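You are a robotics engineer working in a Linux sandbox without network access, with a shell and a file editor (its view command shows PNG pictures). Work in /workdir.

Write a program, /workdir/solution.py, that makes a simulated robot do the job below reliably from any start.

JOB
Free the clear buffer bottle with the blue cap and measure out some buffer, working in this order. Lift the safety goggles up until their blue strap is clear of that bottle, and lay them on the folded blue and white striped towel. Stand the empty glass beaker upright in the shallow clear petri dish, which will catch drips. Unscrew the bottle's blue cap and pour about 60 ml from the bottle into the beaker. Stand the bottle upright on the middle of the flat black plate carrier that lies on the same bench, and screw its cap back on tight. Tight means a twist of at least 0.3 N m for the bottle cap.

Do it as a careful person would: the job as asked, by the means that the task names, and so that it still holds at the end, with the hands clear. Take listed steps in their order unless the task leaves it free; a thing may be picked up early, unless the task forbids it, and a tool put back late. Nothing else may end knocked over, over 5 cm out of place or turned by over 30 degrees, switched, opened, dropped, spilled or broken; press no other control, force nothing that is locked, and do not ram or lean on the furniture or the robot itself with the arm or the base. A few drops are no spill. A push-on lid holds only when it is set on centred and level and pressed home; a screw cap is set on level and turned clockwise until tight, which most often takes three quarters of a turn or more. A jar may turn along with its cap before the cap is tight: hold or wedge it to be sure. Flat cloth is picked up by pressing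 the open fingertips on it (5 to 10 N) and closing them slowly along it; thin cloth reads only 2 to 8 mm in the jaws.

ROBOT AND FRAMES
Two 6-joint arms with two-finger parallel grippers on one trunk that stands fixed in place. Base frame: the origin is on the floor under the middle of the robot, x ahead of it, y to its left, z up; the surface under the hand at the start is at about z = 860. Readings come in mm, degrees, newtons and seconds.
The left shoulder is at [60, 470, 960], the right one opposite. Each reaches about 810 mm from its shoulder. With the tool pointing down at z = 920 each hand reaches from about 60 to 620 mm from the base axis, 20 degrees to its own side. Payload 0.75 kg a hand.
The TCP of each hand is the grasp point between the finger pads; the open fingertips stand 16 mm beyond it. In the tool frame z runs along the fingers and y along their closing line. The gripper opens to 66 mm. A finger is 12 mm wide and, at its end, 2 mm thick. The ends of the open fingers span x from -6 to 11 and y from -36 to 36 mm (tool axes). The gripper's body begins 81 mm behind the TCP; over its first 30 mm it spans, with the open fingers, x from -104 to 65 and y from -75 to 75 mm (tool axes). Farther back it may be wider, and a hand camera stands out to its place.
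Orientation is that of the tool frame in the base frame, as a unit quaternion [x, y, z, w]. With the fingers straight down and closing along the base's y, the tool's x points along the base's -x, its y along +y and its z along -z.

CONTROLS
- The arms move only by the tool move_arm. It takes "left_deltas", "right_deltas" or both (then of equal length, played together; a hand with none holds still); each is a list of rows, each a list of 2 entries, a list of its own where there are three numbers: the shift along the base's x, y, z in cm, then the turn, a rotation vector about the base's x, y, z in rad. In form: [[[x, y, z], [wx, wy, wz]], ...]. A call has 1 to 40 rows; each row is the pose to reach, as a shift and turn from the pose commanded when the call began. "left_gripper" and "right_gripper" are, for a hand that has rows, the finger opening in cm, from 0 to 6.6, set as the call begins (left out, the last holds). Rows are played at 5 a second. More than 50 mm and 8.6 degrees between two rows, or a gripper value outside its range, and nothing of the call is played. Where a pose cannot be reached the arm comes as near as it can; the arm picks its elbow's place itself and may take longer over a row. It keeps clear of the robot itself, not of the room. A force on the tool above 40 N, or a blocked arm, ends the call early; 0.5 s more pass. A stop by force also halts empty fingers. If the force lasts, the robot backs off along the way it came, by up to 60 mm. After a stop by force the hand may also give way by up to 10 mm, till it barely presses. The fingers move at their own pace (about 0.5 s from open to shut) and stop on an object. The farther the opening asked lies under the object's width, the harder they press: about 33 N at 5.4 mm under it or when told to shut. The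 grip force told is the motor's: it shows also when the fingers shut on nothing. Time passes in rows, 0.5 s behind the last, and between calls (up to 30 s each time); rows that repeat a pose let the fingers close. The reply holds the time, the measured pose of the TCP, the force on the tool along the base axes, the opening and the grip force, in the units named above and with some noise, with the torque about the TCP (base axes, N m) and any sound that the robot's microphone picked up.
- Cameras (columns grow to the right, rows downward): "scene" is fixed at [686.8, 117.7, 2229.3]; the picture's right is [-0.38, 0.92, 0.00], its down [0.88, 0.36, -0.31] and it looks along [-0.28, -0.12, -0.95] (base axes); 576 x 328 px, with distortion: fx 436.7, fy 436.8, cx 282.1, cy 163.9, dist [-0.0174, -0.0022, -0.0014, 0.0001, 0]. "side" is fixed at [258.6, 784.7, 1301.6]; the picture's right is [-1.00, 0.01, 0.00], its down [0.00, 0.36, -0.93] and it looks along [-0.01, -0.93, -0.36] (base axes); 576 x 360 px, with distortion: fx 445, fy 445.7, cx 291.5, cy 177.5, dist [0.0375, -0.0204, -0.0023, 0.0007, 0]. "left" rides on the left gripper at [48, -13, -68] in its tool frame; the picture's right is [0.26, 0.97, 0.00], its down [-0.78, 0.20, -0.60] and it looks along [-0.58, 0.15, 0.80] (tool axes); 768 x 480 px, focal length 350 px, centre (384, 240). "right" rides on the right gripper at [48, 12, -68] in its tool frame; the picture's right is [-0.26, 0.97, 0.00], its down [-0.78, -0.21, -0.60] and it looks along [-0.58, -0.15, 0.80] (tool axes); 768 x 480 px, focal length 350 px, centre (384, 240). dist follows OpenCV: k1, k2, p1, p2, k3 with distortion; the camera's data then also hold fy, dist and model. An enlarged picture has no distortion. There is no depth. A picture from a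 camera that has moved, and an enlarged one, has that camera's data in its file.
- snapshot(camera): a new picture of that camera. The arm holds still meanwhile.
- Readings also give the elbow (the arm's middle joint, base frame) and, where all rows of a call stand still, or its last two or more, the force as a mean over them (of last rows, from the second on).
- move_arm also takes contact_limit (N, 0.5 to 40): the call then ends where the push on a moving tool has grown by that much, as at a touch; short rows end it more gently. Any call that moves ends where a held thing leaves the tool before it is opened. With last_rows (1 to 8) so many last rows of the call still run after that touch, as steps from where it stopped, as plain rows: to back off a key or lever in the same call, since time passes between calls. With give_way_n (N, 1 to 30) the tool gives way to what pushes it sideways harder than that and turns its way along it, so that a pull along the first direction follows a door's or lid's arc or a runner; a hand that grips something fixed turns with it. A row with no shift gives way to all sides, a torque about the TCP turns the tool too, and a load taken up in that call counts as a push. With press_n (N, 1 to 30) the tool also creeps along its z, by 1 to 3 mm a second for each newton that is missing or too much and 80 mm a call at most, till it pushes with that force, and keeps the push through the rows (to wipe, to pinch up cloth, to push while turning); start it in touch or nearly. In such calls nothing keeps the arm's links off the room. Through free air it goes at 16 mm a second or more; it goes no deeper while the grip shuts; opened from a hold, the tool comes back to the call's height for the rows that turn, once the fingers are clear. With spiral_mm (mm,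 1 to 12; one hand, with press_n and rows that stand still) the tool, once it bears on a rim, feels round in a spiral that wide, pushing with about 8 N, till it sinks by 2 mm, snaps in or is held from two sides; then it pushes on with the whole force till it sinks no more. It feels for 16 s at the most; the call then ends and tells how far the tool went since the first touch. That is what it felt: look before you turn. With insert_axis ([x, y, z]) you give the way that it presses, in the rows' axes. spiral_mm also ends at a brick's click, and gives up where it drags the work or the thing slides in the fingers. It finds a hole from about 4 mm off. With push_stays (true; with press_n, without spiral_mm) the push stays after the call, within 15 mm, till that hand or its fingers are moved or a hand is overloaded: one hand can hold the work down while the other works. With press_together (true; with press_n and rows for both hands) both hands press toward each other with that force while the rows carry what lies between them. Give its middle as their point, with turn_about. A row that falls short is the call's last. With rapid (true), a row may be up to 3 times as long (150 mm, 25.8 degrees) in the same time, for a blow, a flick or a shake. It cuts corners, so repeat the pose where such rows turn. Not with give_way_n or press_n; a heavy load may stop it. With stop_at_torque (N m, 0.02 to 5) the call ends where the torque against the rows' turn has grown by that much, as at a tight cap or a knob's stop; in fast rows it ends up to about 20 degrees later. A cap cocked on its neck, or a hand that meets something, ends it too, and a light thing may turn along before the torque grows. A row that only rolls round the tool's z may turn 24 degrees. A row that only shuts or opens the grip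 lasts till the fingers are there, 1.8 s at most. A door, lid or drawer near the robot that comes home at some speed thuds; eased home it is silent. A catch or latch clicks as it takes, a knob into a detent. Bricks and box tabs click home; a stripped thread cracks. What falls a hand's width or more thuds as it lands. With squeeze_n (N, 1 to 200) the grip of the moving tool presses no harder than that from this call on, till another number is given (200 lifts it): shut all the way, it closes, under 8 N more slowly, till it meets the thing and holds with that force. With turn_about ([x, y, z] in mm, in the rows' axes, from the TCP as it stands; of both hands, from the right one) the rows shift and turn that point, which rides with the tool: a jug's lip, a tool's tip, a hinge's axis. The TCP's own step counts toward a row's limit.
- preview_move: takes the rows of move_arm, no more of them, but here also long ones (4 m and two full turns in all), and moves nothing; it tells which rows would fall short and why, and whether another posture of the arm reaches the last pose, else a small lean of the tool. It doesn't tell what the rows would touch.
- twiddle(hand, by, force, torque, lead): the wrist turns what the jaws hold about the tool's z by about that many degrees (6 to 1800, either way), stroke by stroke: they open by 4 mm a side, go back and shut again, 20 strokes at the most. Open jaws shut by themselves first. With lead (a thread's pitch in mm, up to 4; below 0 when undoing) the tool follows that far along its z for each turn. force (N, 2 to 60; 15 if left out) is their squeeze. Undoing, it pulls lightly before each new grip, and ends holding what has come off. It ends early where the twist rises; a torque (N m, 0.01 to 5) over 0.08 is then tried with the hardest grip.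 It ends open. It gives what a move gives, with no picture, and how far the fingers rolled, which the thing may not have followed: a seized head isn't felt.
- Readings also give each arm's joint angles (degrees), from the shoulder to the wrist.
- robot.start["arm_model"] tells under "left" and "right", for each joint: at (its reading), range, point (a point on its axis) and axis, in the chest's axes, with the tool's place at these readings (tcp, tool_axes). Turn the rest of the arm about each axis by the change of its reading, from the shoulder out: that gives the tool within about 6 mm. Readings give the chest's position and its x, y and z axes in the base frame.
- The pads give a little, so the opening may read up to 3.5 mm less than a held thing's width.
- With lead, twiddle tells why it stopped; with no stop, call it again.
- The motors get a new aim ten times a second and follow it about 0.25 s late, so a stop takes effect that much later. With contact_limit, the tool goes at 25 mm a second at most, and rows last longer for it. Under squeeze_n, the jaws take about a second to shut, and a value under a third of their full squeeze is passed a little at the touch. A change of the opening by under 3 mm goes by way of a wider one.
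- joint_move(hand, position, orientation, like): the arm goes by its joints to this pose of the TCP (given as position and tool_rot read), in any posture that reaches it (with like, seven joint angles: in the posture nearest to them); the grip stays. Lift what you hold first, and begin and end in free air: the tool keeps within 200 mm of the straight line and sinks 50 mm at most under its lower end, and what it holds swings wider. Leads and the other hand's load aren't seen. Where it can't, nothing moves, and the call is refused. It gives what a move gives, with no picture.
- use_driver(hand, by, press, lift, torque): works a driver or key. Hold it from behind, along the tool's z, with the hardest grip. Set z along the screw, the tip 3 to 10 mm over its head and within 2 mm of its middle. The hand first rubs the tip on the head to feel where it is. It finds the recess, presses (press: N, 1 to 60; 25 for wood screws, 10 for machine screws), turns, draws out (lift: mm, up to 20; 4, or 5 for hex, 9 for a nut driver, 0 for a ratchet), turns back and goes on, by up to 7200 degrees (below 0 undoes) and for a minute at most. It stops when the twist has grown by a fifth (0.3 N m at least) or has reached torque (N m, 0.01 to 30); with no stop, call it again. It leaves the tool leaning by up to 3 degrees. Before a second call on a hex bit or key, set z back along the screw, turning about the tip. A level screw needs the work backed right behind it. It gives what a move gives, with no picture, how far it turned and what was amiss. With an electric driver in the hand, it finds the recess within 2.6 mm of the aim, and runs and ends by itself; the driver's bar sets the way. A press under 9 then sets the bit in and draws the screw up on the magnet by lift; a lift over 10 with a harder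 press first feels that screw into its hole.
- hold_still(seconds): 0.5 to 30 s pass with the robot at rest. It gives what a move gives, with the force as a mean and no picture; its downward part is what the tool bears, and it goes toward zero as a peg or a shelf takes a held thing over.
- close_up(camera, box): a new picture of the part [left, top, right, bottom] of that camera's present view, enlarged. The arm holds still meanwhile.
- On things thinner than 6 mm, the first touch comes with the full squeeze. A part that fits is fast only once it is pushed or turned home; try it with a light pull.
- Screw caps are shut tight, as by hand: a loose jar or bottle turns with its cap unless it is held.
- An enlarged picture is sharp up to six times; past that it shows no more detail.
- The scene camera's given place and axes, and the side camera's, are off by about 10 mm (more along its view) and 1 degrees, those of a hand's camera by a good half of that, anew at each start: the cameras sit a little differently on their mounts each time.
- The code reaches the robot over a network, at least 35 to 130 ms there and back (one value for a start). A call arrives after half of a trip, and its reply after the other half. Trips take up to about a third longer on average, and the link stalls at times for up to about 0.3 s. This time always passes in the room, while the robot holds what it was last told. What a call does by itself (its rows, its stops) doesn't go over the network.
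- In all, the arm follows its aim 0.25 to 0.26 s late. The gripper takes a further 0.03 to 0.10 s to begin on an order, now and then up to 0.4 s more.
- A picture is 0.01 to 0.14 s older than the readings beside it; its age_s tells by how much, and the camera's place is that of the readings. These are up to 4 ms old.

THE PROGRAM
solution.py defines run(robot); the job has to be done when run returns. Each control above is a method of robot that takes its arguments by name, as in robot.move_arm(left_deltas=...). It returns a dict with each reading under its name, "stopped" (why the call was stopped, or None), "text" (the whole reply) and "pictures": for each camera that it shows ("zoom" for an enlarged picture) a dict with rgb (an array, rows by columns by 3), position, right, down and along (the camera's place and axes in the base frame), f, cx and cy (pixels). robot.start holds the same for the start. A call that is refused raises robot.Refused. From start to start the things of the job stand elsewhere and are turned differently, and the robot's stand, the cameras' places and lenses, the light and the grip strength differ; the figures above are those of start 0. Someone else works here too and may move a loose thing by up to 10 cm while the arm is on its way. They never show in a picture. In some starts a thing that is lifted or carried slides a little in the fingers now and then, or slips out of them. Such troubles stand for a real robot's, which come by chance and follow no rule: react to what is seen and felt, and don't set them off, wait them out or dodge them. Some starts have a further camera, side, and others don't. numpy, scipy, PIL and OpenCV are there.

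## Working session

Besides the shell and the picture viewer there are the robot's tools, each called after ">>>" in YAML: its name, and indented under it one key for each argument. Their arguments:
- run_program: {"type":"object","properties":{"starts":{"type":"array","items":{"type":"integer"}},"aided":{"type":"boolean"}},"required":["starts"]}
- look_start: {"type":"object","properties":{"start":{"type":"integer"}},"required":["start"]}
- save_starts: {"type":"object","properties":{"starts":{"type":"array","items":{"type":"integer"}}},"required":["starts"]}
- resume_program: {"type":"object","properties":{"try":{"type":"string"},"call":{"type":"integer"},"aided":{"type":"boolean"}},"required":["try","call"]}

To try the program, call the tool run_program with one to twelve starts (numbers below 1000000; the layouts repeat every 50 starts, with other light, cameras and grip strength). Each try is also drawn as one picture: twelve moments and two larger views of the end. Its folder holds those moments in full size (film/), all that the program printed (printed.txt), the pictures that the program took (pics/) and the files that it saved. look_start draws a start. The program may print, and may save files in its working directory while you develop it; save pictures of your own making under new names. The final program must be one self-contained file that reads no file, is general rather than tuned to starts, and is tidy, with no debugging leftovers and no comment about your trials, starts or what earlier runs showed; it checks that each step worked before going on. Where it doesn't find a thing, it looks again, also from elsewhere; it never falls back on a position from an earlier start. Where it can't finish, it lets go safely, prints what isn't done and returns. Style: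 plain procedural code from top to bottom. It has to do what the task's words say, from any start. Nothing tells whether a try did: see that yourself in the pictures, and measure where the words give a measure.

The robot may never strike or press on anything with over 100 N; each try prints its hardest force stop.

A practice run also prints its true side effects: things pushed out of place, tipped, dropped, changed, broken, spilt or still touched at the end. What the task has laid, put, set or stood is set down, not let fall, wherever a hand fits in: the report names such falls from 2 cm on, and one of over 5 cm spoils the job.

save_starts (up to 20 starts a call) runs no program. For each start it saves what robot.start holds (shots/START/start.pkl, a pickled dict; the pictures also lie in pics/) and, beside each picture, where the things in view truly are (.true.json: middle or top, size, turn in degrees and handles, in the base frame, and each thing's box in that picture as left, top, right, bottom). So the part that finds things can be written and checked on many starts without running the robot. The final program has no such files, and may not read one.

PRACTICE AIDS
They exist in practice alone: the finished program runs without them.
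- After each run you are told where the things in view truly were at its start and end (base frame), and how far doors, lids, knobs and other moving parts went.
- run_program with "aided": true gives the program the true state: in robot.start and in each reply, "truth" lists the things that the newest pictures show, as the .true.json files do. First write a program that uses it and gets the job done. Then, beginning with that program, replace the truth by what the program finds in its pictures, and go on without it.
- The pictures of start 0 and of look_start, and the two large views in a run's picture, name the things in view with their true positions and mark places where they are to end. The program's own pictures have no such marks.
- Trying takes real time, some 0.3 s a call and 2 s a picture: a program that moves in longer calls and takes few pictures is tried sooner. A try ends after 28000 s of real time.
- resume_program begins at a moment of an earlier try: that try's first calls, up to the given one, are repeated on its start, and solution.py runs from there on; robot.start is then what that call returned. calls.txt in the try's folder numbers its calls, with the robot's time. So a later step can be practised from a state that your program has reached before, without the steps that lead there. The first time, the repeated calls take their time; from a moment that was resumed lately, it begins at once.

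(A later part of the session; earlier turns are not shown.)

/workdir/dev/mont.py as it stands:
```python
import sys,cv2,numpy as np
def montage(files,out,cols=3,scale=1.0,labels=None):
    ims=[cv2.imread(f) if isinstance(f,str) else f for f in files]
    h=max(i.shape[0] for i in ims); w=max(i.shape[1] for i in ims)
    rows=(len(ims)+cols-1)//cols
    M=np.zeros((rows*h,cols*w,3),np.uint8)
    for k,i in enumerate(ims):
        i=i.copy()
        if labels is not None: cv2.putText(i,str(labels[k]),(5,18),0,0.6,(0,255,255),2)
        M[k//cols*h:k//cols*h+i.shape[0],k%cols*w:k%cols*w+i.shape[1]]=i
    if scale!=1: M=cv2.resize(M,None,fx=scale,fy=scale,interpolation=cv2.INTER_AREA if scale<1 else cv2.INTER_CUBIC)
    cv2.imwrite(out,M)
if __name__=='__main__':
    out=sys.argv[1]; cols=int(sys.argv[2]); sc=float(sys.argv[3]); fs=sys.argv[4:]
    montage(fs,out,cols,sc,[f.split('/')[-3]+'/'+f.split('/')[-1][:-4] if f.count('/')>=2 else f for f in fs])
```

```bash
cd /workdir; cat src/a_arm.py src/b_move.py
```

```text
import itertools

import cv2
import numpy as np
from scipy import fft
from scipy.spatial.transform import Rotation

# Lengths are in mm, in the base frame. A pose is a pair (position, rotation matrix).
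BENCH = 860.0
WORKSPACE = np.array([[150.0, -620.0], [800.0, 620.0]])
UP = np.array([0.0, 0.0, 1.0])
HANDS = ("left", "right")
SHOULDER = {"left": np.array([60.0, 470.0, 960.0]), "right": np.array([60.0, -470.0, 960.0])}
UPPER_ARM = np.array([60.0, 0.0, 300.0])
FOREARM, HAND_LENGTH = 300.0, 200.0
JOINT_LOW = np.radians([-175, -104, 14, -175, -105, -175])
JOINT_HIGH = np.radians([175, 70, 160, 175, 126, 175])
FRICTION = np.radians([0.2, 1.05, 0.42, 0.15, 0.2, 0.2])  # how far a command leads a moving joint
SAG = np.radians([0, 0.5, 0.6, 0, 0, 0])

now = {}  # the robot and its newest readings
aim = {}  # for each hand, the motor angles last commanded
lead = {}  # how far that command leads the joints
model = {}  # the joints' offsets and the true places of shoulders and cameras


class Trouble(Exception):
    """A step did not work."""


# ---------------------------------------------------------------- geometry

def rot(vector):
    return cv2.Rodrigues(np.asarray(vector, float))[0]


def rotvec(matrix):
    return Rotation.from_matrix(matrix).as_rotvec()


def rot_y(angle):
    c, s = np.cos(angle), np.sin(angle)
    return np.array([[c, 0, s], [0, 1, 0], [-s, 0, c]])


def rot_z(angle):
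    c, s = np.cos(angle), np.sin(angle)
    return np.array([[c, -s, 0], [s, c, 0], [0, 0, 1]])


def length(vector):
    return float(np.linalg.norm(vector))


def unit(vector):
    return np.asarray(vector, float) / length(vector)


def degrees_between(a, b):
    return float(np.degrees(np.arccos(np.clip((np.sum(a * b) - 1) / 2, -1, 1))))


def heading(vector):
    return float(np.degrees(np.arctan2(vector[1], vector[0])))


def level(degrees):
    return rot_z(np.radians(degrees))[:, 0]


def at(point, z):
    return np.array([point[0], point[1], z], float)


def tool(towards, pitch, roll=0.0):
    """Fingers pointing to a heading, raised by pitch from straight down, and rolled."""
    return rot_z(np.radians(towards)) @ rot_y(np.radians(180 - pitch)) @ rot_z(np.radians(roll))


def compose(a, b):
    return a[0] + a[1] @ b[0], a[1] @ b[1]


def inverse(a):
    return -a[1].T @ a[0], a[1].T


def place(pose, points):
    return np.asarray(points, float) @ pose[1].T + pose[0]


def shifted(pose, shift):
    return pose[0] + shift, pose[1]


def turned(pose, point, vector):
    turn = rot(vector)
    return point + turn @ (pose[0] - point), turn @ pose[1]


# ---------------------------------------------------------------- kinematics

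def links(shoulder, q):
    """The elbow, the wrist and the tool's pose."""
    upper = shoulder[1] @ rot_z(q[0]) @ rot_y(q[1])
    elbow = shoulder[0] + upper @ UPPER_ARM
    fore = upper @ rot_y(q[2])
    wrist = elbow + fore[:, 2] * FOREARM
    axes = fore @ rot_z(q[3]) @ rot_y(q[4]) @ rot_z(q[5])
    return elbow, wrist, (wrist + axes[:, 2] * HAND_LENGTH, axes)


def forward(hand, q):
    return links(model[hand, "shoulder"], q)[2]


def as_told(hand, motor):
    """The pose that the robot itself reckons from motor angles."""
    return links((SHOULDER[hand], np.eye(3)), motor)[2]


def postures(hand, pose):
    """The elbow-up joint angles that reach a pose."""
    position, axes = compose(inverse(model[hand, "shoulder"]), pose)
    wrist = position - axes[:, 2] * HAND_LENGTH
    upper, crook = length(UPPER_ARM), np.arctan2(UPPER_ARM[0], UPPER_ARM[2])
    cosine = (wrist @ wrist - upper ** 2 - FOREARM ** 2) / (2 * upper * FOREARM)
    if abs(cosine) > 1:
        return []
    bend = np.arccos(cosine)
    lean = np.arctan2(np.hypot(*wrist[:2]), wrist[2])
    lean -= np.arctan2(FOREARM * np.sin(bend), upper + FOREARM * cosine)
    swing = np.arctan2(wrist[1], wrist[0])
    m = (rot_z(swing) @ rot_y(lean + bend)).T @ axes
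    found = [np.array([swing, lean - crook, bend + crook, np.arctan2(s * m[1, 2], s * m[0, 2]),
                       s * np.arccos(np.clip(m[2, 2], -1, 1)), np.arctan2(s * m[2, 1], -s * m[2, 0])])
             for s in (1, -1)]
    return [q for q in found if joint_room(hand, q) > 0]


def joint_room(hand, q):
    """Degrees left to the nearest joint end."""
    motor = q - model[hand, "offset"]
    return float(np.degrees(min((motor - JOINT_LOW).min(), (JOINT_HIGH - motor).min())))


def nearest_posture(hand, pose, q):
    return min(postures(hand, pose), key=lambda other: np.abs(other - q).sum(), default=None)


def motor_signs(hand):
    side = -1 if hand == "left" else 1
    return np.array([side, 1, 1, side, 1, side])


def motor_angles(hand):
    return np.radians(np.delete(now[hand + "_joint angles"], 2)) * motor_signs(hand)


def joints(hand):
    return motor_angles(hand) + model[hand, "offset"]


def reading(hand):
    return np.array(now[hand + "_position"]), Rotation.from_quat(now[hand + "_tool_rot"]).as_matrix()


def rounding(hand, pose):
    """A pose of the robot's telling, relative to the one that its rounded joint angles give."""
    return compose(inverse(as_told(hand, motor_angles(hand))), pose)


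def pose_of(hand):
    return compose(forward(hand, joints(hand)), rounding(hand, reading(hand)))


def gap(hand):
    return now[hand + "_finger_gap"]


# ---------------------------------------------------------------- motion

def call(control, **arguments):
    reply = getattr(now["robot"], control)(**arguments)
    now.update({key: value for key, value in reply.items() if key.startswith(HANDS) or key == "time"})
    return reply


def forget_aim(hand):
    aim[hand], lead[hand] = motor_angles(hand) - SAG, np.zeros(6)


def play(hand, path, rest=1, **options):
    """Run through true joint angles, leading each joint by its friction. Returns why it stopped, or None."""
    start, ahead = joints(hand), lead[hand]
    bias = aim[hand] - start - ahead
    poses = [as_told(hand, aim[hand])]
    for before, q in zip([start] + path, path):
        ahead = np.clip(ahead + 12 * (q - before), -FRICTION, FRICTION)
        poses += between(poses[-1], as_told(hand, q + bias + ahead), 48, 8.3)
    poses += poses[-1:] * rest
    for first in range(0, len(poses) - 1, 40):
        origin = poses[first]
        rows = [[((pose[0] - origin[0]) / 10).tolist(), rotvec(pose[1] @ origin[1].T).tolist()]
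                for pose in poses[first + 1:first + 41]]
        stopped = call("move_arm", **{hand + "_deltas": rows}, **options)["stopped"]
        if stopped:
            forget_aim(hand)
            return stopped
    aim[hand] = path[-1] + bias + ahead
    stuck = np.abs(joints(hand) - start) < np.radians(0.15)
    lead[hand] = np.clip(ahead + stuck * (path[-1] - joints(hand)), -FRICTION, FRICTION)
    return None


def between(a, b, step, turn):
    """Poses on the straight way from a to b, without a."""
    vector = rotvec(b[1] @ a[1].T)
    count = int(max(1, np.ceil(length(b[0] - a[0]) / step), np.ceil(np.degrees(length(vector)) / turn)))
    return [(a[0] + (b[0] - a[0]) * k / count, rot(vector * k / count) @ a[1]) for k in range(1, count + 1)]


def track(hand, poses, q):
    """Joint angles that follow close poses from q on without a jump, or None."""
    path = []
    for pose in poses:
        following = nearest_posture(hand, pose, q)
        if following is None or np.abs(following - q).max() > 0.6:
            return None
        q = following
        path.append(q)
    return path


def joint_line(hand, a, b, step=40.0, turn=7.0):
    """Joint angles on the even way from a to b, without a, close enough to be rows."""
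    poses = [forward(hand, a + (b - a) * k / 12) for k in range(13)]
    longest = max(max(length(p[0] - n[0]) / step, degrees_between(p[1], n[1]) / turn)
                  for p, n in zip(poses, poses[1:]))
    count = int(max(1, np.ceil(12 * longest), np.ceil(np.degrees(np.abs(b - a).max()) / (1.5 * turn))))
    return [a + (b - a) * k / count for k in range(1, count + 1)]


def slide(hand, pose, step=20.0, turn=4.0, **options):
    """Move straight to a true pose. Returns why the arm stopped early, or None."""
    path = track(hand, between(pose_of(hand), pose, step, turn), joints(hand))
    if path is None:
        raise Trouble(f"the {hand} arm cannot follow a straight way")
    return play(hand, path, **options)


def miss(hand, pose):
    actual = pose_of(hand)
    return length(actual[0] - pose[0]), degrees_between(actual[1], pose[1])


def settle(hand, pose, tolerance=1.0, tries=4):
    """Correct what the soft joints left over. Returns the distance that remains."""
    for _ in range(tries):
        distance, angle = miss(hand, pose)
        if distance < tolerance and angle < 0.7 * tolerance:
            break
        slide(hand, pose)
    return miss(hand, pose)[0]


def grip(hand, opening, rows=4, **options):
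    still = [[[0, 0, 0], [0, 0, 0]]] * rows
    call("move_arm", **{hand + "_deltas": still, hand + "_gripper": opening / 10}, **options)
    return gap(hand)
```

```bash
cd /workdir; cat src/c_cam.py src/d_cal.py
```

```text
# ---------------------------------------------------------------- cameras

# A finger's tip edge, a point on each silhouette edge that leaves it, and its hull, as
# (x, distance outward from the jaw's face, z) in the tool frame.
TIP_OUTLINE = np.array([[12.5, 9.6, -3], [8.6, 1.4, 15.9], [8.6, 0.1, 15.9], [-1.2, 0.1, 15.9], [-13.4, 3.2, -20]])
FINGER_HULL = np.array([[9, 0, 16], [-1.5, 0, 16], [9, 2, 16], [-1.5, 2, 16], [-28, 6, -62], [-28, 30, -62],
                        [27, 5, -45], [27, 28, -45], [30, 5, -55], [30, 28, -55], [25, 5, -66], [25, 30, -66]], float)


def finger(points, side, opening):
    return (points + [0, opening / 2, 0]) * [1, side, 1]


def told_pose(picture):
    axes = np.stack([picture["right"], picture["down"], picture["along"]], 1)
    return np.array(picture["position"], float), Rotation.from_matrix(axes).as_matrix()


def make_view(camera, picture):
    view = dict(picture, camera=camera, told=told_pose(picture))
    if camera in HANDS:
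        tool_pose = compose(view["told"], inverse(model[camera, "told camera"]))
        view.update(motor=motor_angles(camera), gap=gap(camera), told=rounding(camera, tool_pose))
    view["pose"] = true_camera(view, model)
    return view


def true_camera(view, guess):
    camera, carrier = view["camera"], view["told"]
    if camera in HANDS:
        carrier = compose(links(guess[camera, "shoulder"], view["motor"] + guess[camera, "offset"])[2], carrier)
    return compose(carrier, guess[camera, "camera"])


def snapshot(camera):
    return make_view(camera, call("snapshot", camera=camera)["pictures"][camera])


def project(view, points, pose=None):
    """Pixel places (column, row) of points; those behind the camera land far outside."""
    local = place(inverse(pose or view["pose"]), points)
    x, y = np.moveaxis(local[..., :2] / np.maximum(local[..., 2:], 1e-3), -1, 0)
    if "dist" in view:
        k1, k2, p1, p2, k3 = view["dist"]
        r = np.minimum(x * x + y * y, 2.0)
        gain = 1 + r * (k1 + r * (k2 + r * k3))
        x, y = x * gain + 2 * p1 * x * y + p2 * (r + 2 * x * x), y * gain + p1 * (r + 2 * y * y) + 2 * p2 * x * y
    pixels = np.stack([view["cx"] + view["f"] * x, view["cy"] + view.get("fy", view["f"]) * y], -1)
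    return np.clip(pixels - 0.5, -3e4, 3e4)


def sample(image, pixels):
    flat = pixels.reshape(pixels.shape[0], -1, 2).astype(np.float32)
    values = cv2.remap(image, flat, None, cv2.INTER_LINEAR)
    return values.reshape(pixels.shape[:-1] + image.shape[2:])


def close_up(camera, centre, radius):
    """An enlarged view of a ball of space."""
    whole = now["whole", camera]
    if camera in HANDS:
        whole = dict(whole, pose=compose(pose_of(camera), model[camera, "camera"]))
    height, width = whole["rgb"].shape[:2]
    depth = max(place(inverse(whole["pose"]), centre)[2], 1.0)
    half = np.clip(radius * whole["f"] / depth, height / 12, height / 2) * np.array([width / height, 1])
    middle = np.clip(project(whole, centre), half, [width, height] - half)
    box = np.round(np.r_[middle - half, middle + half]).astype(int).tolist()
    return make_view(camera, call("close_up", camera=camera, box=box)["pictures"]["zoom"])


def past_fingers(view, margin):
    """Where a hand camera's own fingers, grown by a margin in pixels, do not hide the room."""
    clear = np.ones(view["rgb"].shape[:2], np.uint8)
    if view["camera"] in HANDS:
        for side in (-1, 1):
            pixels = project(view, finger(FINGER_HULL, side, view["gap"]), model[view["camera"], "camera"])
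            hull = cv2.convexHull(np.round(pixels).astype(np.int32))
            cv2.fillConvexPoly(clear, hull, 0)
            cv2.polylines(clear, [hull], True, 0, int(2 * margin + 1))
    return clear > 0


def blur(image, sigma):
    return cv2.GaussianBlur(np.asarray(image, np.float32), (0, 0), sigma)


def log_grey(view, sigma=0.7):
    return np.log(blur(view["rgb"] @ np.full(3, 1 / 3, np.float32), sigma) + 8)


def grid(low, high, cell, z):
    x, y = np.meshgrid(np.arange(low[0], high[0], cell), np.arange(low[1], high[1], cell), indexing="ij")
    return np.stack([x, y, np.full(x.shape, z)], -1)



# ---------------------------------------------------------------- calibration

# For the left hand (mirrored for the right): TCP, heading, pitch and roll of each survey view.
SURVEY = [((330, 330, 1110), -25, 0, 0), ((420, 230, 1080), -35, -10, -70), ((330, 130, 1090), -50, 0, 10),
          ((400, -40, 1090), -60, 42, 165), ((300, 20, 1080), -25, 40, 150), ((370, 230, 1080), -75, 45, 100),
          ((300, 330, 1070), 15, 40, 140), ((380, 400, 1090), -10, 0, 60)]
# Expected errors: per arm its joints, its camera's place and turn, its shoulder's place and lean; the scene camera.
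SPREAD = np.array([1, 1, 1, 2.5, 2.5, 2.5, 5, 5, 8, 0.7, 0.7, 0.7, 3, 3, 3, 0.35, 0.35] * 2 + [8, 8, 16, 1, 1, 1])
PATCH = 15
# Grid cell, search range in cells, patches per pair of views, margin round the fingers, outlier scales.
MATCH_PASSES = [(2.5, 32, 50, 25, (40, 40, 15, 6, 3, 3)), (2.5, 16, 40, 12, (10, 5, 2, 2)), (1.5, 16, 80, 8, (3, 2, 1, 1))]


def model_from(x):
    guess = {("scene", "camera"): (x[-6:-3], rot(np.radians(x[-3:])))}
    for hand, part in zip(HANDS, x[:-6].reshape(2, -1)):
        guess[hand, "offset"] = np.radians(part[:6])
        guess[hand, "camera"] = compose(model[hand, "told camera"], (part[6:9], rot(np.radians(part[9:12]))))
        guess[hand, "shoulder"] = SHOULDER[hand] + part[12:15], rot(np.radians([*part[15:], 0]))
    return guess


def bench_pattern(view, cell, margin):
    """The bench's mottling as a view sees it, laid flat, where it is usable, and how well that fills each patch."""
    points = grid(*WORKSPACE, cell, BENCH)
    red, green, blue = cv2.split(view["rgb"].astype(np.float32))
    high, low = np.maximum(np.maximum(red, green), blue), np.minimum(np.minimum(red, green), blue)
    plain = past_fingers(view, margin) & (high - low < 0.25 * high + 8) & (high < 235)
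    pixels = project(view, points)
    ray = points - view["pose"][0]
    footprint = (ray @ view["pose"][1][:, 2]) ** 2 / view["f"] / np.abs(ray[..., 2])
    usable = ((sample(plain.astype(np.float32), pixels) > 0.99) & (footprint < 4)).astype(np.float32)
    flat = sample(log_grey(view), pixels)

    def smooth(image, mm):
        return blur(image * usable, mm / cell) / (blur(usable, mm / cell) + 1e-6)

    edges = np.abs(smooth(flat, 1.0) - smooth(flat, 3.0)) > 0.055
    usable *= cv2.dilate(edges.astype(np.uint8), np.ones((int(10 / cell) | 1,) * 2)) == 0
    pattern = smooth(flat, 1.1 * cell) - smooth(flat, 6 * cell)
    pattern = np.clip(pattern / (np.sqrt(smooth(pattern ** 2, 18)) + 0.006), -2, 2) * usable
    cover = cv2.blur(usable, (2 * PATCH + 1,) * 2, borderType=cv2.BORDER_CONSTANT)
    return pattern, usable, cover[PATCH:-PATCH:PATCH, PATCH:-PATCH:PATCH]


def match_patterns(a, b, search, most):
    """Grid places in pattern a and their likes in pattern b, as rows of (i, j, i, j)."""
    size, found = 2 * PATCH + 1, []
    corners = np.argwhere((a[2] > 0.6) & (b[2] > 0.5)) * PATCH
    wide = np.pad(b[0], search)
    for i, j in np.random.default_rng(search).permutation(corners)[:most]:
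        patch, mask = (image[i:i + size, j:j + size] for image in a[:2])
        window, own = wide[i:i + 2 * search + size, j:j + 2 * search + size], float((patch ** 2).sum())
        energy = np.maximum(cv2.matchTemplate(window ** 2, mask, cv2.TM_CCORR), 0.4 * own)
        score = cv2.matchTemplate(window, patch, cv2.TM_CCORR) / np.sqrt(energy * own + 1e-6)
        u, v = np.unravel_index(score.argmax(), score.shape)
        if score[u, v] > 0.65 and 0 < min(u, v) and max(u, v) < 2 * search:
            di, dj = peak_shift(score[u - 1:u + 2, v]), peak_shift(score[u, v - 1:v + 2])
            found.append([i, j, i + u + di - search, j + v + dj - search])
    found = np.array(found, np.float32).reshape(-1, 4) + PATCH
    if len(found) < 5:
        return found[:0]
    warp, agree = cv2.estimateAffine2D(found[:, :2].copy(), found[:, 2:].copy(), ransacReprojThreshold=1.8)
    if warp is None or agree.sum() < 5 or np.abs(warp[:, :2] - np.eye(2)).max() > 0.25:
        return found[:0]
    return found[agree[:, 0] > 0]


def peak_shift(three):
    return float((three[2] - three[0]) / (2 * max(2 * three[1] - three[0] - three[2], 1e-9)))


def find_fingertips(hand, views):
    """Pixel places of both tips: their outline is the one edge that stays put in all views."""
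    slopes = [np.clip(np.stack(np.gradient(log_grey(view, 1.0))[::-1], -1), -0.1, 0.1) for view in views]
    slope, view, tips = np.mean(slopes, 0), views[0], []
    shifts = np.stack(np.meshgrid(*[np.arange(-36, 36.1, 0.5)] * 2), -1).reshape(-1, 2)
    for side in (-1, 1):
        outline = project(view, finger(TIP_OUTLINE, side, view["gap"]), model[hand, "camera"])
        score = 0
        for a, b in (outline[0:2], outline[2:4], outline[3:5]):
            outward = -side * unit([b[1] - a[1], a[0] - b[0]])
            along = a + (b - a) * np.linspace(0.08, 0.92, 14)[:, None]
            score = score + sample(slope @ outward.astype(np.float32), along + shifts[:, None]).mean(1)
        tips.append(outline[2] + shifts[score.argmax()])
    return np.array(tips)


def fit_model(x, views, index, rays, tips, softness):
    """The errors of joints and mounts under which matched rays meet on the bench, and how far apart they stay."""
    sharpness = np.array([1.0 if view["camera"] in HANDS else 0.3 for view in views])[index]
    hand_views = {view["camera"]: view for view in views if view["camera"] in HANDS}

    def apart(guess):
        positions, axes = (np.array(part)[index] for part in zip(*[true_camera(view, guess) for view in views]))
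        way = np.einsum("nkij,nkj->nki", axes, rays)
        way *= (BENCH - positions[..., 2:]) / way[..., 2:]
        reach = np.linalg.norm(np.linalg.norm(way, axis=2) * sharpness, axis=1, keepdims=True)
        return np.diff((positions + way)[..., :2], axis=1)[:, 0] * 500 / reach

    def errors(x):
        guess = model_from(x)
        tip_errors = [project(view, finger(TIP_OUTLINE[2], side, view["gap"]), guess[hand, "camera"]) - tip
                      for hand, view in hand_views.items() for side, tip in zip((-1, 1), tips[hand])]
        return np.r_[(apart(guess) * weight).ravel(), 2 * np.ravel(tip_errors), x / SPREAD]

    for scale in softness:
        distance = np.linalg.norm(apart(model_from(x)), axis=1, keepdims=True)
        weight = 0.5 / np.sqrt(1 + (distance / scale) ** 2) / max(1, scale / 2)
        error = errors(x)
        slopes = np.stack([errors(x + step) - error for step in np.diag(SPREAD) * 1e-3], 1)
        x = x - np.linalg.lstsq(slopes, error, rcond=None)[0] * SPREAD * 1e-3
    return x, np.linalg.norm(apart(model_from(x)), axis=1)


def calibrate(views):
    """Find the joints' offsets and the cameras' true mounts. Returns whether the views agree."""
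    x = np.zeros(len(SPREAD))
    for cell, search, most, margin, softness in MATCH_PASSES:
        patterns = [bench_pattern(view, cell, margin) for view in views]
        index, rays = [], []
        for a, b in itertools.combinations(range(len(views)), 2):
            if views[a]["camera"] in HANDS or views[b]["camera"] in HANDS:
                for found in match_patterns(patterns[a], patterns[b], search, most):
                    index.append([a, b])
                    rays.append([place(inverse(views[k]["pose"]), at(WORKSPACE[0] + cell * part, BENCH))
                                 for k, part in ((a, found[:2]), (b, found[2:]))])
        if len(index) < 30:
            return False
        tips = {hand: find_fingertips(hand, [view for view in views if view["camera"] == hand]) for hand in HANDS}
        x, apart = fit_model(x, views, np.array(index), np.array(rays), tips, softness)
        model.update(model_from(x))
        for view in views:
            view["pose"] = true_camera(view, model)
        DEBUG('cal', cell, search, len(index), np.percentile(apart, [50, 75, 90]).round(2), x.round(1))
    now["whole", "scene"]["pose"] = true_camera(now["whole", "scene"], model)
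    cameras = np.array([view["camera"] for view in views])[np.array(index)[apart < 2]]
    shared = [np.sum((cameras == a).any(1) & (cameras == b).any(1))
              for a, b in itertools.combinations(HANDS + ("scene",), 2)]
    DEBUG('shared', shared)
    return np.median(apart) < 1.5 and sorted(shared)[1] > 25


def begin(robot):
    now.clear()
    now.update({key: value for key, value in robot.start.items() if key.startswith(HANDS)}, robot=robot)
    for hand in HANDS:
        lead[hand], aim[hand] = np.zeros(6), motor_angles(hand)
        model[hand, "told camera"] = compose(inverse(reading(hand)), told_pose(robot.start["pictures"][hand]))
    model.update(model_from(np.zeros(len(SPREAD))))
    for camera in HANDS + ("scene",):
        now["whole", camera] = make_view(camera, robot.start["pictures"][camera])
```

```bash
cd /workdir; cat src/e_see.py dev/dbg.py dev/off.py dev/build.sh dev/exp14.py
```

```text
# ---------------------------------------------------------------- finding things

def blueness(view, sigma=0.7):
    red, _, blue = cv2.split(blur(view["rgb"], sigma))
    return np.log((blue + 12) / (red + 12))


def curve(height, corners, measure=log_grey):
    """A level edge of a thing: its height over the thing's foot and what shows it, and its points as complex numbers."""
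    corners = np.array([complex(*corner) for corner in corners])
    run = np.r_[0, np.cumsum(np.abs(np.diff(corners)))]
    return (height, measure), np.interp(np.arange(0, run[-1], 0.5), run, corners)


def ring(height, radius, measure=log_grey, centre=(0, 0)):
    return curve(height, [centre + radius * level(angle)[:2] for angle in range(0, 361, 4)], measure)


def mirrored(*curves):
    return [(layer, side) for layer, points in curves for side in (points, points.conj())]


# The things' edges in their own frames. The goggles' x points to the strap, the carrier's away from its screws.
SHAPES = {
    "bottle": [ring(150.7, 20.6, blueness)],
    "beaker": [ring(93.5, 34.6), ring(93.5, 34.0), ring(0, 22.2), ring(0, 27.2)],
    "dish": [ring(12.5, 43.0), ring(0, 33.0), ring(0, 37.4)],
    "carrier": [ring(24, 4, centre=(-50, 25)), ring(24, 4, centre=(-50, -25))] + mirrored(
        curve(24, [(-66, 0), (-66, 45), (66, 45), (66, 0)]),
        curve(24, [(-79, 0), (-79, 52), (-70, 61), (79, 61), (88, 52), (88, 0)]),
        curve(24, [(-35, 52), (-73, 52), (-73, 30)]), curve(24, [(35, 52), (73, 52), (73, 30)])),
    "goggles": mirrored(
        curve(19, [(78, 0), (77, 18), (73, 36), (68, 49)], blueness),
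        curve(28, [(68, 49), (65, 55), (50, 70), (41, 75)], blueness),
        curve(40, [(41, 75), (31, 79), (10, 80), (-6, 78)], blueness),
        curve(72, [(-80, 0), (-77, 23), (-68, 45), (-60, 57)]),
        curve(72, [(-39, 0), (-38, 13), (-35, 26), (-30, 40), (-22, 55)])),
}


def laid_flat(view, points, measure):
    """An image made from a view, as it lies on a level grid of points, and the weight that each cell deserves."""
    ray = points - view["pose"][0]
    footprint = (ray @ view["pose"][1][:, 2]) ** 2 / view["f"] / np.maximum(np.abs(ray[..., 2]), 1)
    pixels = project(view, points)
    weight = sample(view["clear"], pixels) / (1 + (footprint / 1.2) ** 4)
    finest = np.percentile(footprint[weight > 0], 30) if weight.any() else 1.0
    sigma = np.clip(0.4 * (points[1, 0, 0] - points[0, 0, 0]) / finest, 0.5, 4)
    return sample(measure(view, sigma), pixels), weight.astype(np.float32)


def edge_field(views, points, measure):
    """How clearly the views agree on an edge in each cell, as a phasor at twice its angle, and where they see."""
    cell = points[1, 0, 0] - points[0, 0, 0]
    total, seen = 0, 0
    for view in views:
        flat, weight = laid_flat(view, points, measure)
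        dx, dy = np.gradient(flat, cell)
        dx2, dy2, dxy = (blur(part, max(0.7, 0.6 / cell)) for part in (dx * dx, dy * dy, dx * dy))
        total = total + weight * (dx2 - dy2 + 2j * dxy) / (dx2 + dy2 + (0.04 / max(cell, 1)) ** 2)
        seen = seen + weight
    return np.array([total / np.maximum(seen, 0.1), np.minimum(seen / 0.1, 1)], np.complex64)


def stamp(curves, yaw, cell, half):
    """The edge field that curves would make, and the cells that they cover."""
    image = np.zeros((2, 2 * half + 1, 2 * half + 1), np.complex64)
    for points in curves:
        points = points * np.exp(1j * np.radians(yaw)) / cell
        cells = np.round(points.real).astype(int) + half, np.round(points.imag).astype(int) + half
        np.add.at(image[0], cells, -np.exp(2j * np.angle(np.gradient(points))))
        np.add.at(image[1], cells, 1)
    return image


def match_shape(views, shape, low, high, floor, cell, yaws):
    """The best fit of a shape whose middle lies between two corners: its score, middle and yaw."""
    half = int(max(np.abs(points).max() for _, points in shape) / cell) + 2
    count = sum(len(points) for _, points in shape)
    plane = grid(low - half * cell, high + half * cell, cell, floor)
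    size = [fft.next_fast_len(side) for side in plane.shape[:2]]
    spectra = {(height, measure): fft.fft2(edge_field(views, plane + height * UP, measure), size)
               for height, measure in dict(shape)}
    fits = []
    for yaw in yaws:
        product = sum(spectrum * fft.fft2(stamp([points for other, points in shape if other == layer],
                                                yaw, cell, half), size).conj() for layer, spectrum in spectra.items())
        agree, seen = fft.ifft2(product).real[:, :plane.shape[0] - 2 * half, :plane.shape[1] - 2 * half]
        score = np.pad(agree / np.maximum(seen, 0.6 * count), 1, "edge")
        i, j = np.array(np.unravel_index(score[1:-1, 1:-1].argmax(), agree.shape)) + 1
        index = np.array([i + peak_shift(score[i - 1:i + 2, j]), j + peak_shift(score[i, j - 1:j + 2])]) - 1
        fits.append((float(score[i, j]), at(low + cell * index, floor), float(yaw)))
    return max(fits, key=lambda fit: fit[0])


def find_shape(name, views, low, high, floor=BENCH):
    """A rough search between two corners, then a fine one."""
    shape, is_round = SHAPES[name], name not in ("carrier", "goggles")
    _, middle, yaw = match_shape(views, shape, low, high, floor, 1.25 if is_round else 2.0,
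                                 [0] if is_round else range(0, 360, 4))
    return match_shape(views, shape, middle[:2] - 6, middle[:2] + 6, floor, 0.5,
                       [0] if is_round else yaw + np.arange(-3, 4))


def find_towel(views, low, high):
    """The patch where blue and white stripes alternate: its share of a towel's area, middle and yaw."""
    cell = 2.0
    points = grid(low - 120, high + 120, cell, BENCH + 16)
    flats = [laid_flat(view, points, blueness) for view in views]
    flat = sum(image * weight for image, weight in flats) / (sum(weight for _, weight in flats) + 1e-3)
    disc = cv2.getStructuringElement(cv2.MORPH_ELLIPSE, (17, 17))
    blue = (flat > np.median(flat) + 0.2).astype(np.uint8)
    stripes = blue - cv2.morphologyEx(blue, cv2.MORPH_OPEN, disc)
    stripes = cv2.morphologyEx(stripes, cv2.MORPH_OPEN, np.ones((3, 3)))
    patch = cv2.morphologyEx(cv2.morphologyEx(stripes, cv2.MORPH_CLOSE, disc), cv2.MORPH_OPEN, disc)
    outlines = cv2.findContours(patch, cv2.RETR_EXTERNAL, cv2.CHAIN_APPROX_SIMPLE)[0]
    if not outlines:
        return 0.0, at(low, BENCH), 0.0
    outline = max(outlines, key=cv2.contourArea)
    (j, i), _, angle = cv2.minAreaRect(outline)
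    return cv2.contourArea(outline) * cell ** 2 / 155 ** 2, at(points[0, 0, :2] + cell * np.array([i, j]), BENCH), -angle

import pickle, time as _time
np.set_printoptions(precision=2, suppress=True, linewidth=220)
LOG=[]
def DEBUG(*a):
    with open('debug.txt','a') as f: print('[%.0f]'%now.get('time',0),*a,file=f)
def keep(tag,v): LOG.append((tag,v)); return v
def save():
    pickle.dump({'log':LOG,'model':model,'lead':lead,'aim':aim,'now':{k:v for k,v in now.items() if k!='robot'}},open('log.pkl','wb'))
def restore(robot,run,exact=True):
    d=pickle.load(open('/workdir/runs/%s/log.pkl'%run,'rb'))
    model.update(d['model']); now.update(d['now']); now['robot']=robot
    call('hold_still',seconds=0.5)
    for h in HANDS: forget_aim(h)
    if exact and 'aim' in d: aim.update(d['aim']); lead.update(d['lead'])
def truth(r,name):
    return [t for t in r['truth'] if t['name']==name and ('centre' in t or name=='bench carrier')][0]
def jgo(hand,pose,q=None,**kw):
    q=nearest_posture(hand,pose,joints(hand) if q is None else np.radians(q))
    assert q is not None,'no ik'
    return play(hand,joint_line(hand,joints(hand),q),**kw)
def err(hand,pose):
    a=pose_of(hand); return np.r_[a[0]-pose[0],np.degrees(rotvec(a[1]@pose[1].T))].round(1)
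def st(hand): return 'gap',gap(hand),now[hand+'_finger_force'],'F',now[hand+'_force'],'T',now[hand+'_torque']
def fine(hand,pose,n=4,tol=1.0,**kw):
    slide(hand,pose,**kw); out=[err(hand,pose)]
    for k in range(n):
        d,a=miss(hand,pose)
        if d<tol and a<.7: break
        slide(hand,pose); out.append(err(hand,pose))
    return ' '.join(map(str,out))
def tr(r,*names):
    return [(t['name'],t['centre'],t['yaw'],t['tilt'],t['foot_top_z']) for t in r['truth'] if t['name'] in names and 'centre' in t]
def peek(cam,c,r,*names):
    v=keep('peek',close_up(cam,np.array(c,float),r)); DEBUG('  peek',len(LOG),tr(now['last'],*names)); return v
def fixside(robot):
    model['side','camera']=np.zeros(3),np.eye(3); now['whole','side']=make_view('side',robot.snapshot(camera='side')['pictures']['side'])
_call=call
def call(control,**a):
    r=_call(control,**a); now['last']={k:v for k,v in r.items() if k!='pictures'}
    if r.get('stopped'): DEBUG('STOP',control,r['stopped'])
    for k in r:
        if 'sound' in k or 'hear' in k or 'short' in k: DEBUG('NOTE',k,r[k])
    return r
def rel():
    try: return _rel()
    except IndexError: return 'no truth'
def _rel():
    b,c=truth(now['last'],'buffer bottle'),truth(now['last'],'bottle cap')
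    return 'cap-b %s %d tilt %d %d b %s %d'%(np.array(c['centre'])-b['centre'],(c['yaw']-b['yaw'])%360,b['tilt'],c['tilt'],b['centre'],b['yaw'])
def jac(h,q):
    p,R=forward(h,q); J=np.zeros((6,6))
    for i in range(6):
        d=np.zeros(6); d[i]=1e-5; p2,R2=forward(h,q+d); J[:3,i]=(p2-p)/1e-5/1000; J[3:,i]=rotvec(R2@R.T)/1e-5
    return J
_play=play
def play(hand,path,rest=1,**o):
    r=_play(hand,path,rest,**o); m=miss(hand,forward(hand,path[-1]))
    if m[0]>25 or m[1]>8: DEBUG('MISS',hand,m,np.degrees(path[-1]),now['last']['text'][-400:])
    return r
import sys,glob,json
sys.path.insert(0,'/workdir/dev')
for _f in sorted(glob.glob('/workdir/src/*.py'))+['/workdir/dev/dbg.py']: exec(compile(open(_f).read(),_f,'exec'))
from mont import montage
def load(run):
    d=pickle.load(open(f'/workdir/runs/{run}/log.pkl','rb'))
    model.update(d['model']); now.update(d['now']); return d['log']
def fix(v): v['pose']=true_camera(v,model); return v
def bgr(v,g=.7): return np.ascontiguousarray((255*(v['rgb'][...,::-1]/255.)**g).astype(np.uint8))
def draw(im,v,P,col=(0,255,0),closed=False,k=1):
    cv2.polylines(im,[np.round(((project(v,P)+.5)*k-.5)*8).astype(np.int32)],closed,col,1,cv2.LINE_AA,3)
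def facing(v,centre,r,n=400,up=UP):
    "the view resampled on a plane through centre that faces the camera"
    a=unit(centre-v['pose'][0]); x=unit(np.cross(a,up)); y=np.cross(a,x); t=np.linspace(-r,r,n)
    P=centre+t[None,:,None]*x+t[:,None,None]*y
    w=dict(v,pose=(v['pose'][0],np.stack([x,y,a],1)),f=length(centre-v['pose'][0])*(n-1)/2/r,cx=n/2,cy=n/2,rgb=sample(v['rgb'],project(v,P))); w.pop('dist',0); w.pop('fy',0); return w
cd /workdir; cat src/*.py dev/dbg.py "$@" > solution.py; python3 -m py_compile solution.py; date
def jmove(hand,q):
    m=q-model[hand,'offset']; p,R=as_told(hand,m)
    r=call('joint_move',hand=hand,position=p.tolist(),orientation=Rotation.from_matrix(R).as_quat().tolist(),like=np.insert(np.degrees(m*motor_signs(hand)),2,0).tolist())
    aim[hand]=m; lead[hand]=np.clip(m-motor_angles(hand)+SAG,-FRICTION,FRICTION)
def run(robot):
    begin(robot); keep('start',robot.start)
    views=[]; q0=np.radians([0,0,90,0,90,0])
    jmove('right',nearest_posture('right',(np.array([150,-650,1160.]),tool(-60,0)),q0))
    for hand,s in(('left',1),('right',-1)):
        for p,a,b,c in SURVEY:
            pose=(np.array(p,float)*[1,s,1],tool(a*s,b,c*s))
            jmove(hand,nearest_posture(hand,pose,q0)); call('hold_still',seconds=.5)
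            views.append(snapshot(hand)); views[-1]['truth']=now['last'].get('truth')
        jmove(hand,nearest_posture(hand,(np.array([150,s*650,1160.]),tool(s*60,0)),q0))
    for y in(-250,0,250): views.append(close_up('scene',np.array([440,y,BENCH]),220)); views[-1]['truth']=now['last'].get('truth')
    t=_time.time(); DEBUG(calibrate(views),_time.time()-t)
    keep('views',views)
    T={}
    for v in views:
        for t in v['truth']: T[t['name']+('' if 'centre' in t else ' top')]=t
    keep('T',T); Z={}
    for n,r in(('buffer bottle',110),('lab beaker',80),('petri dish',80),('bench carrier top',110),('blotting towel',130)):
        Z[n]=close_up('scene',np.array(T[n].get('centre') or T[n]['top']),r)
    keep('Z',Z)
    save()
```

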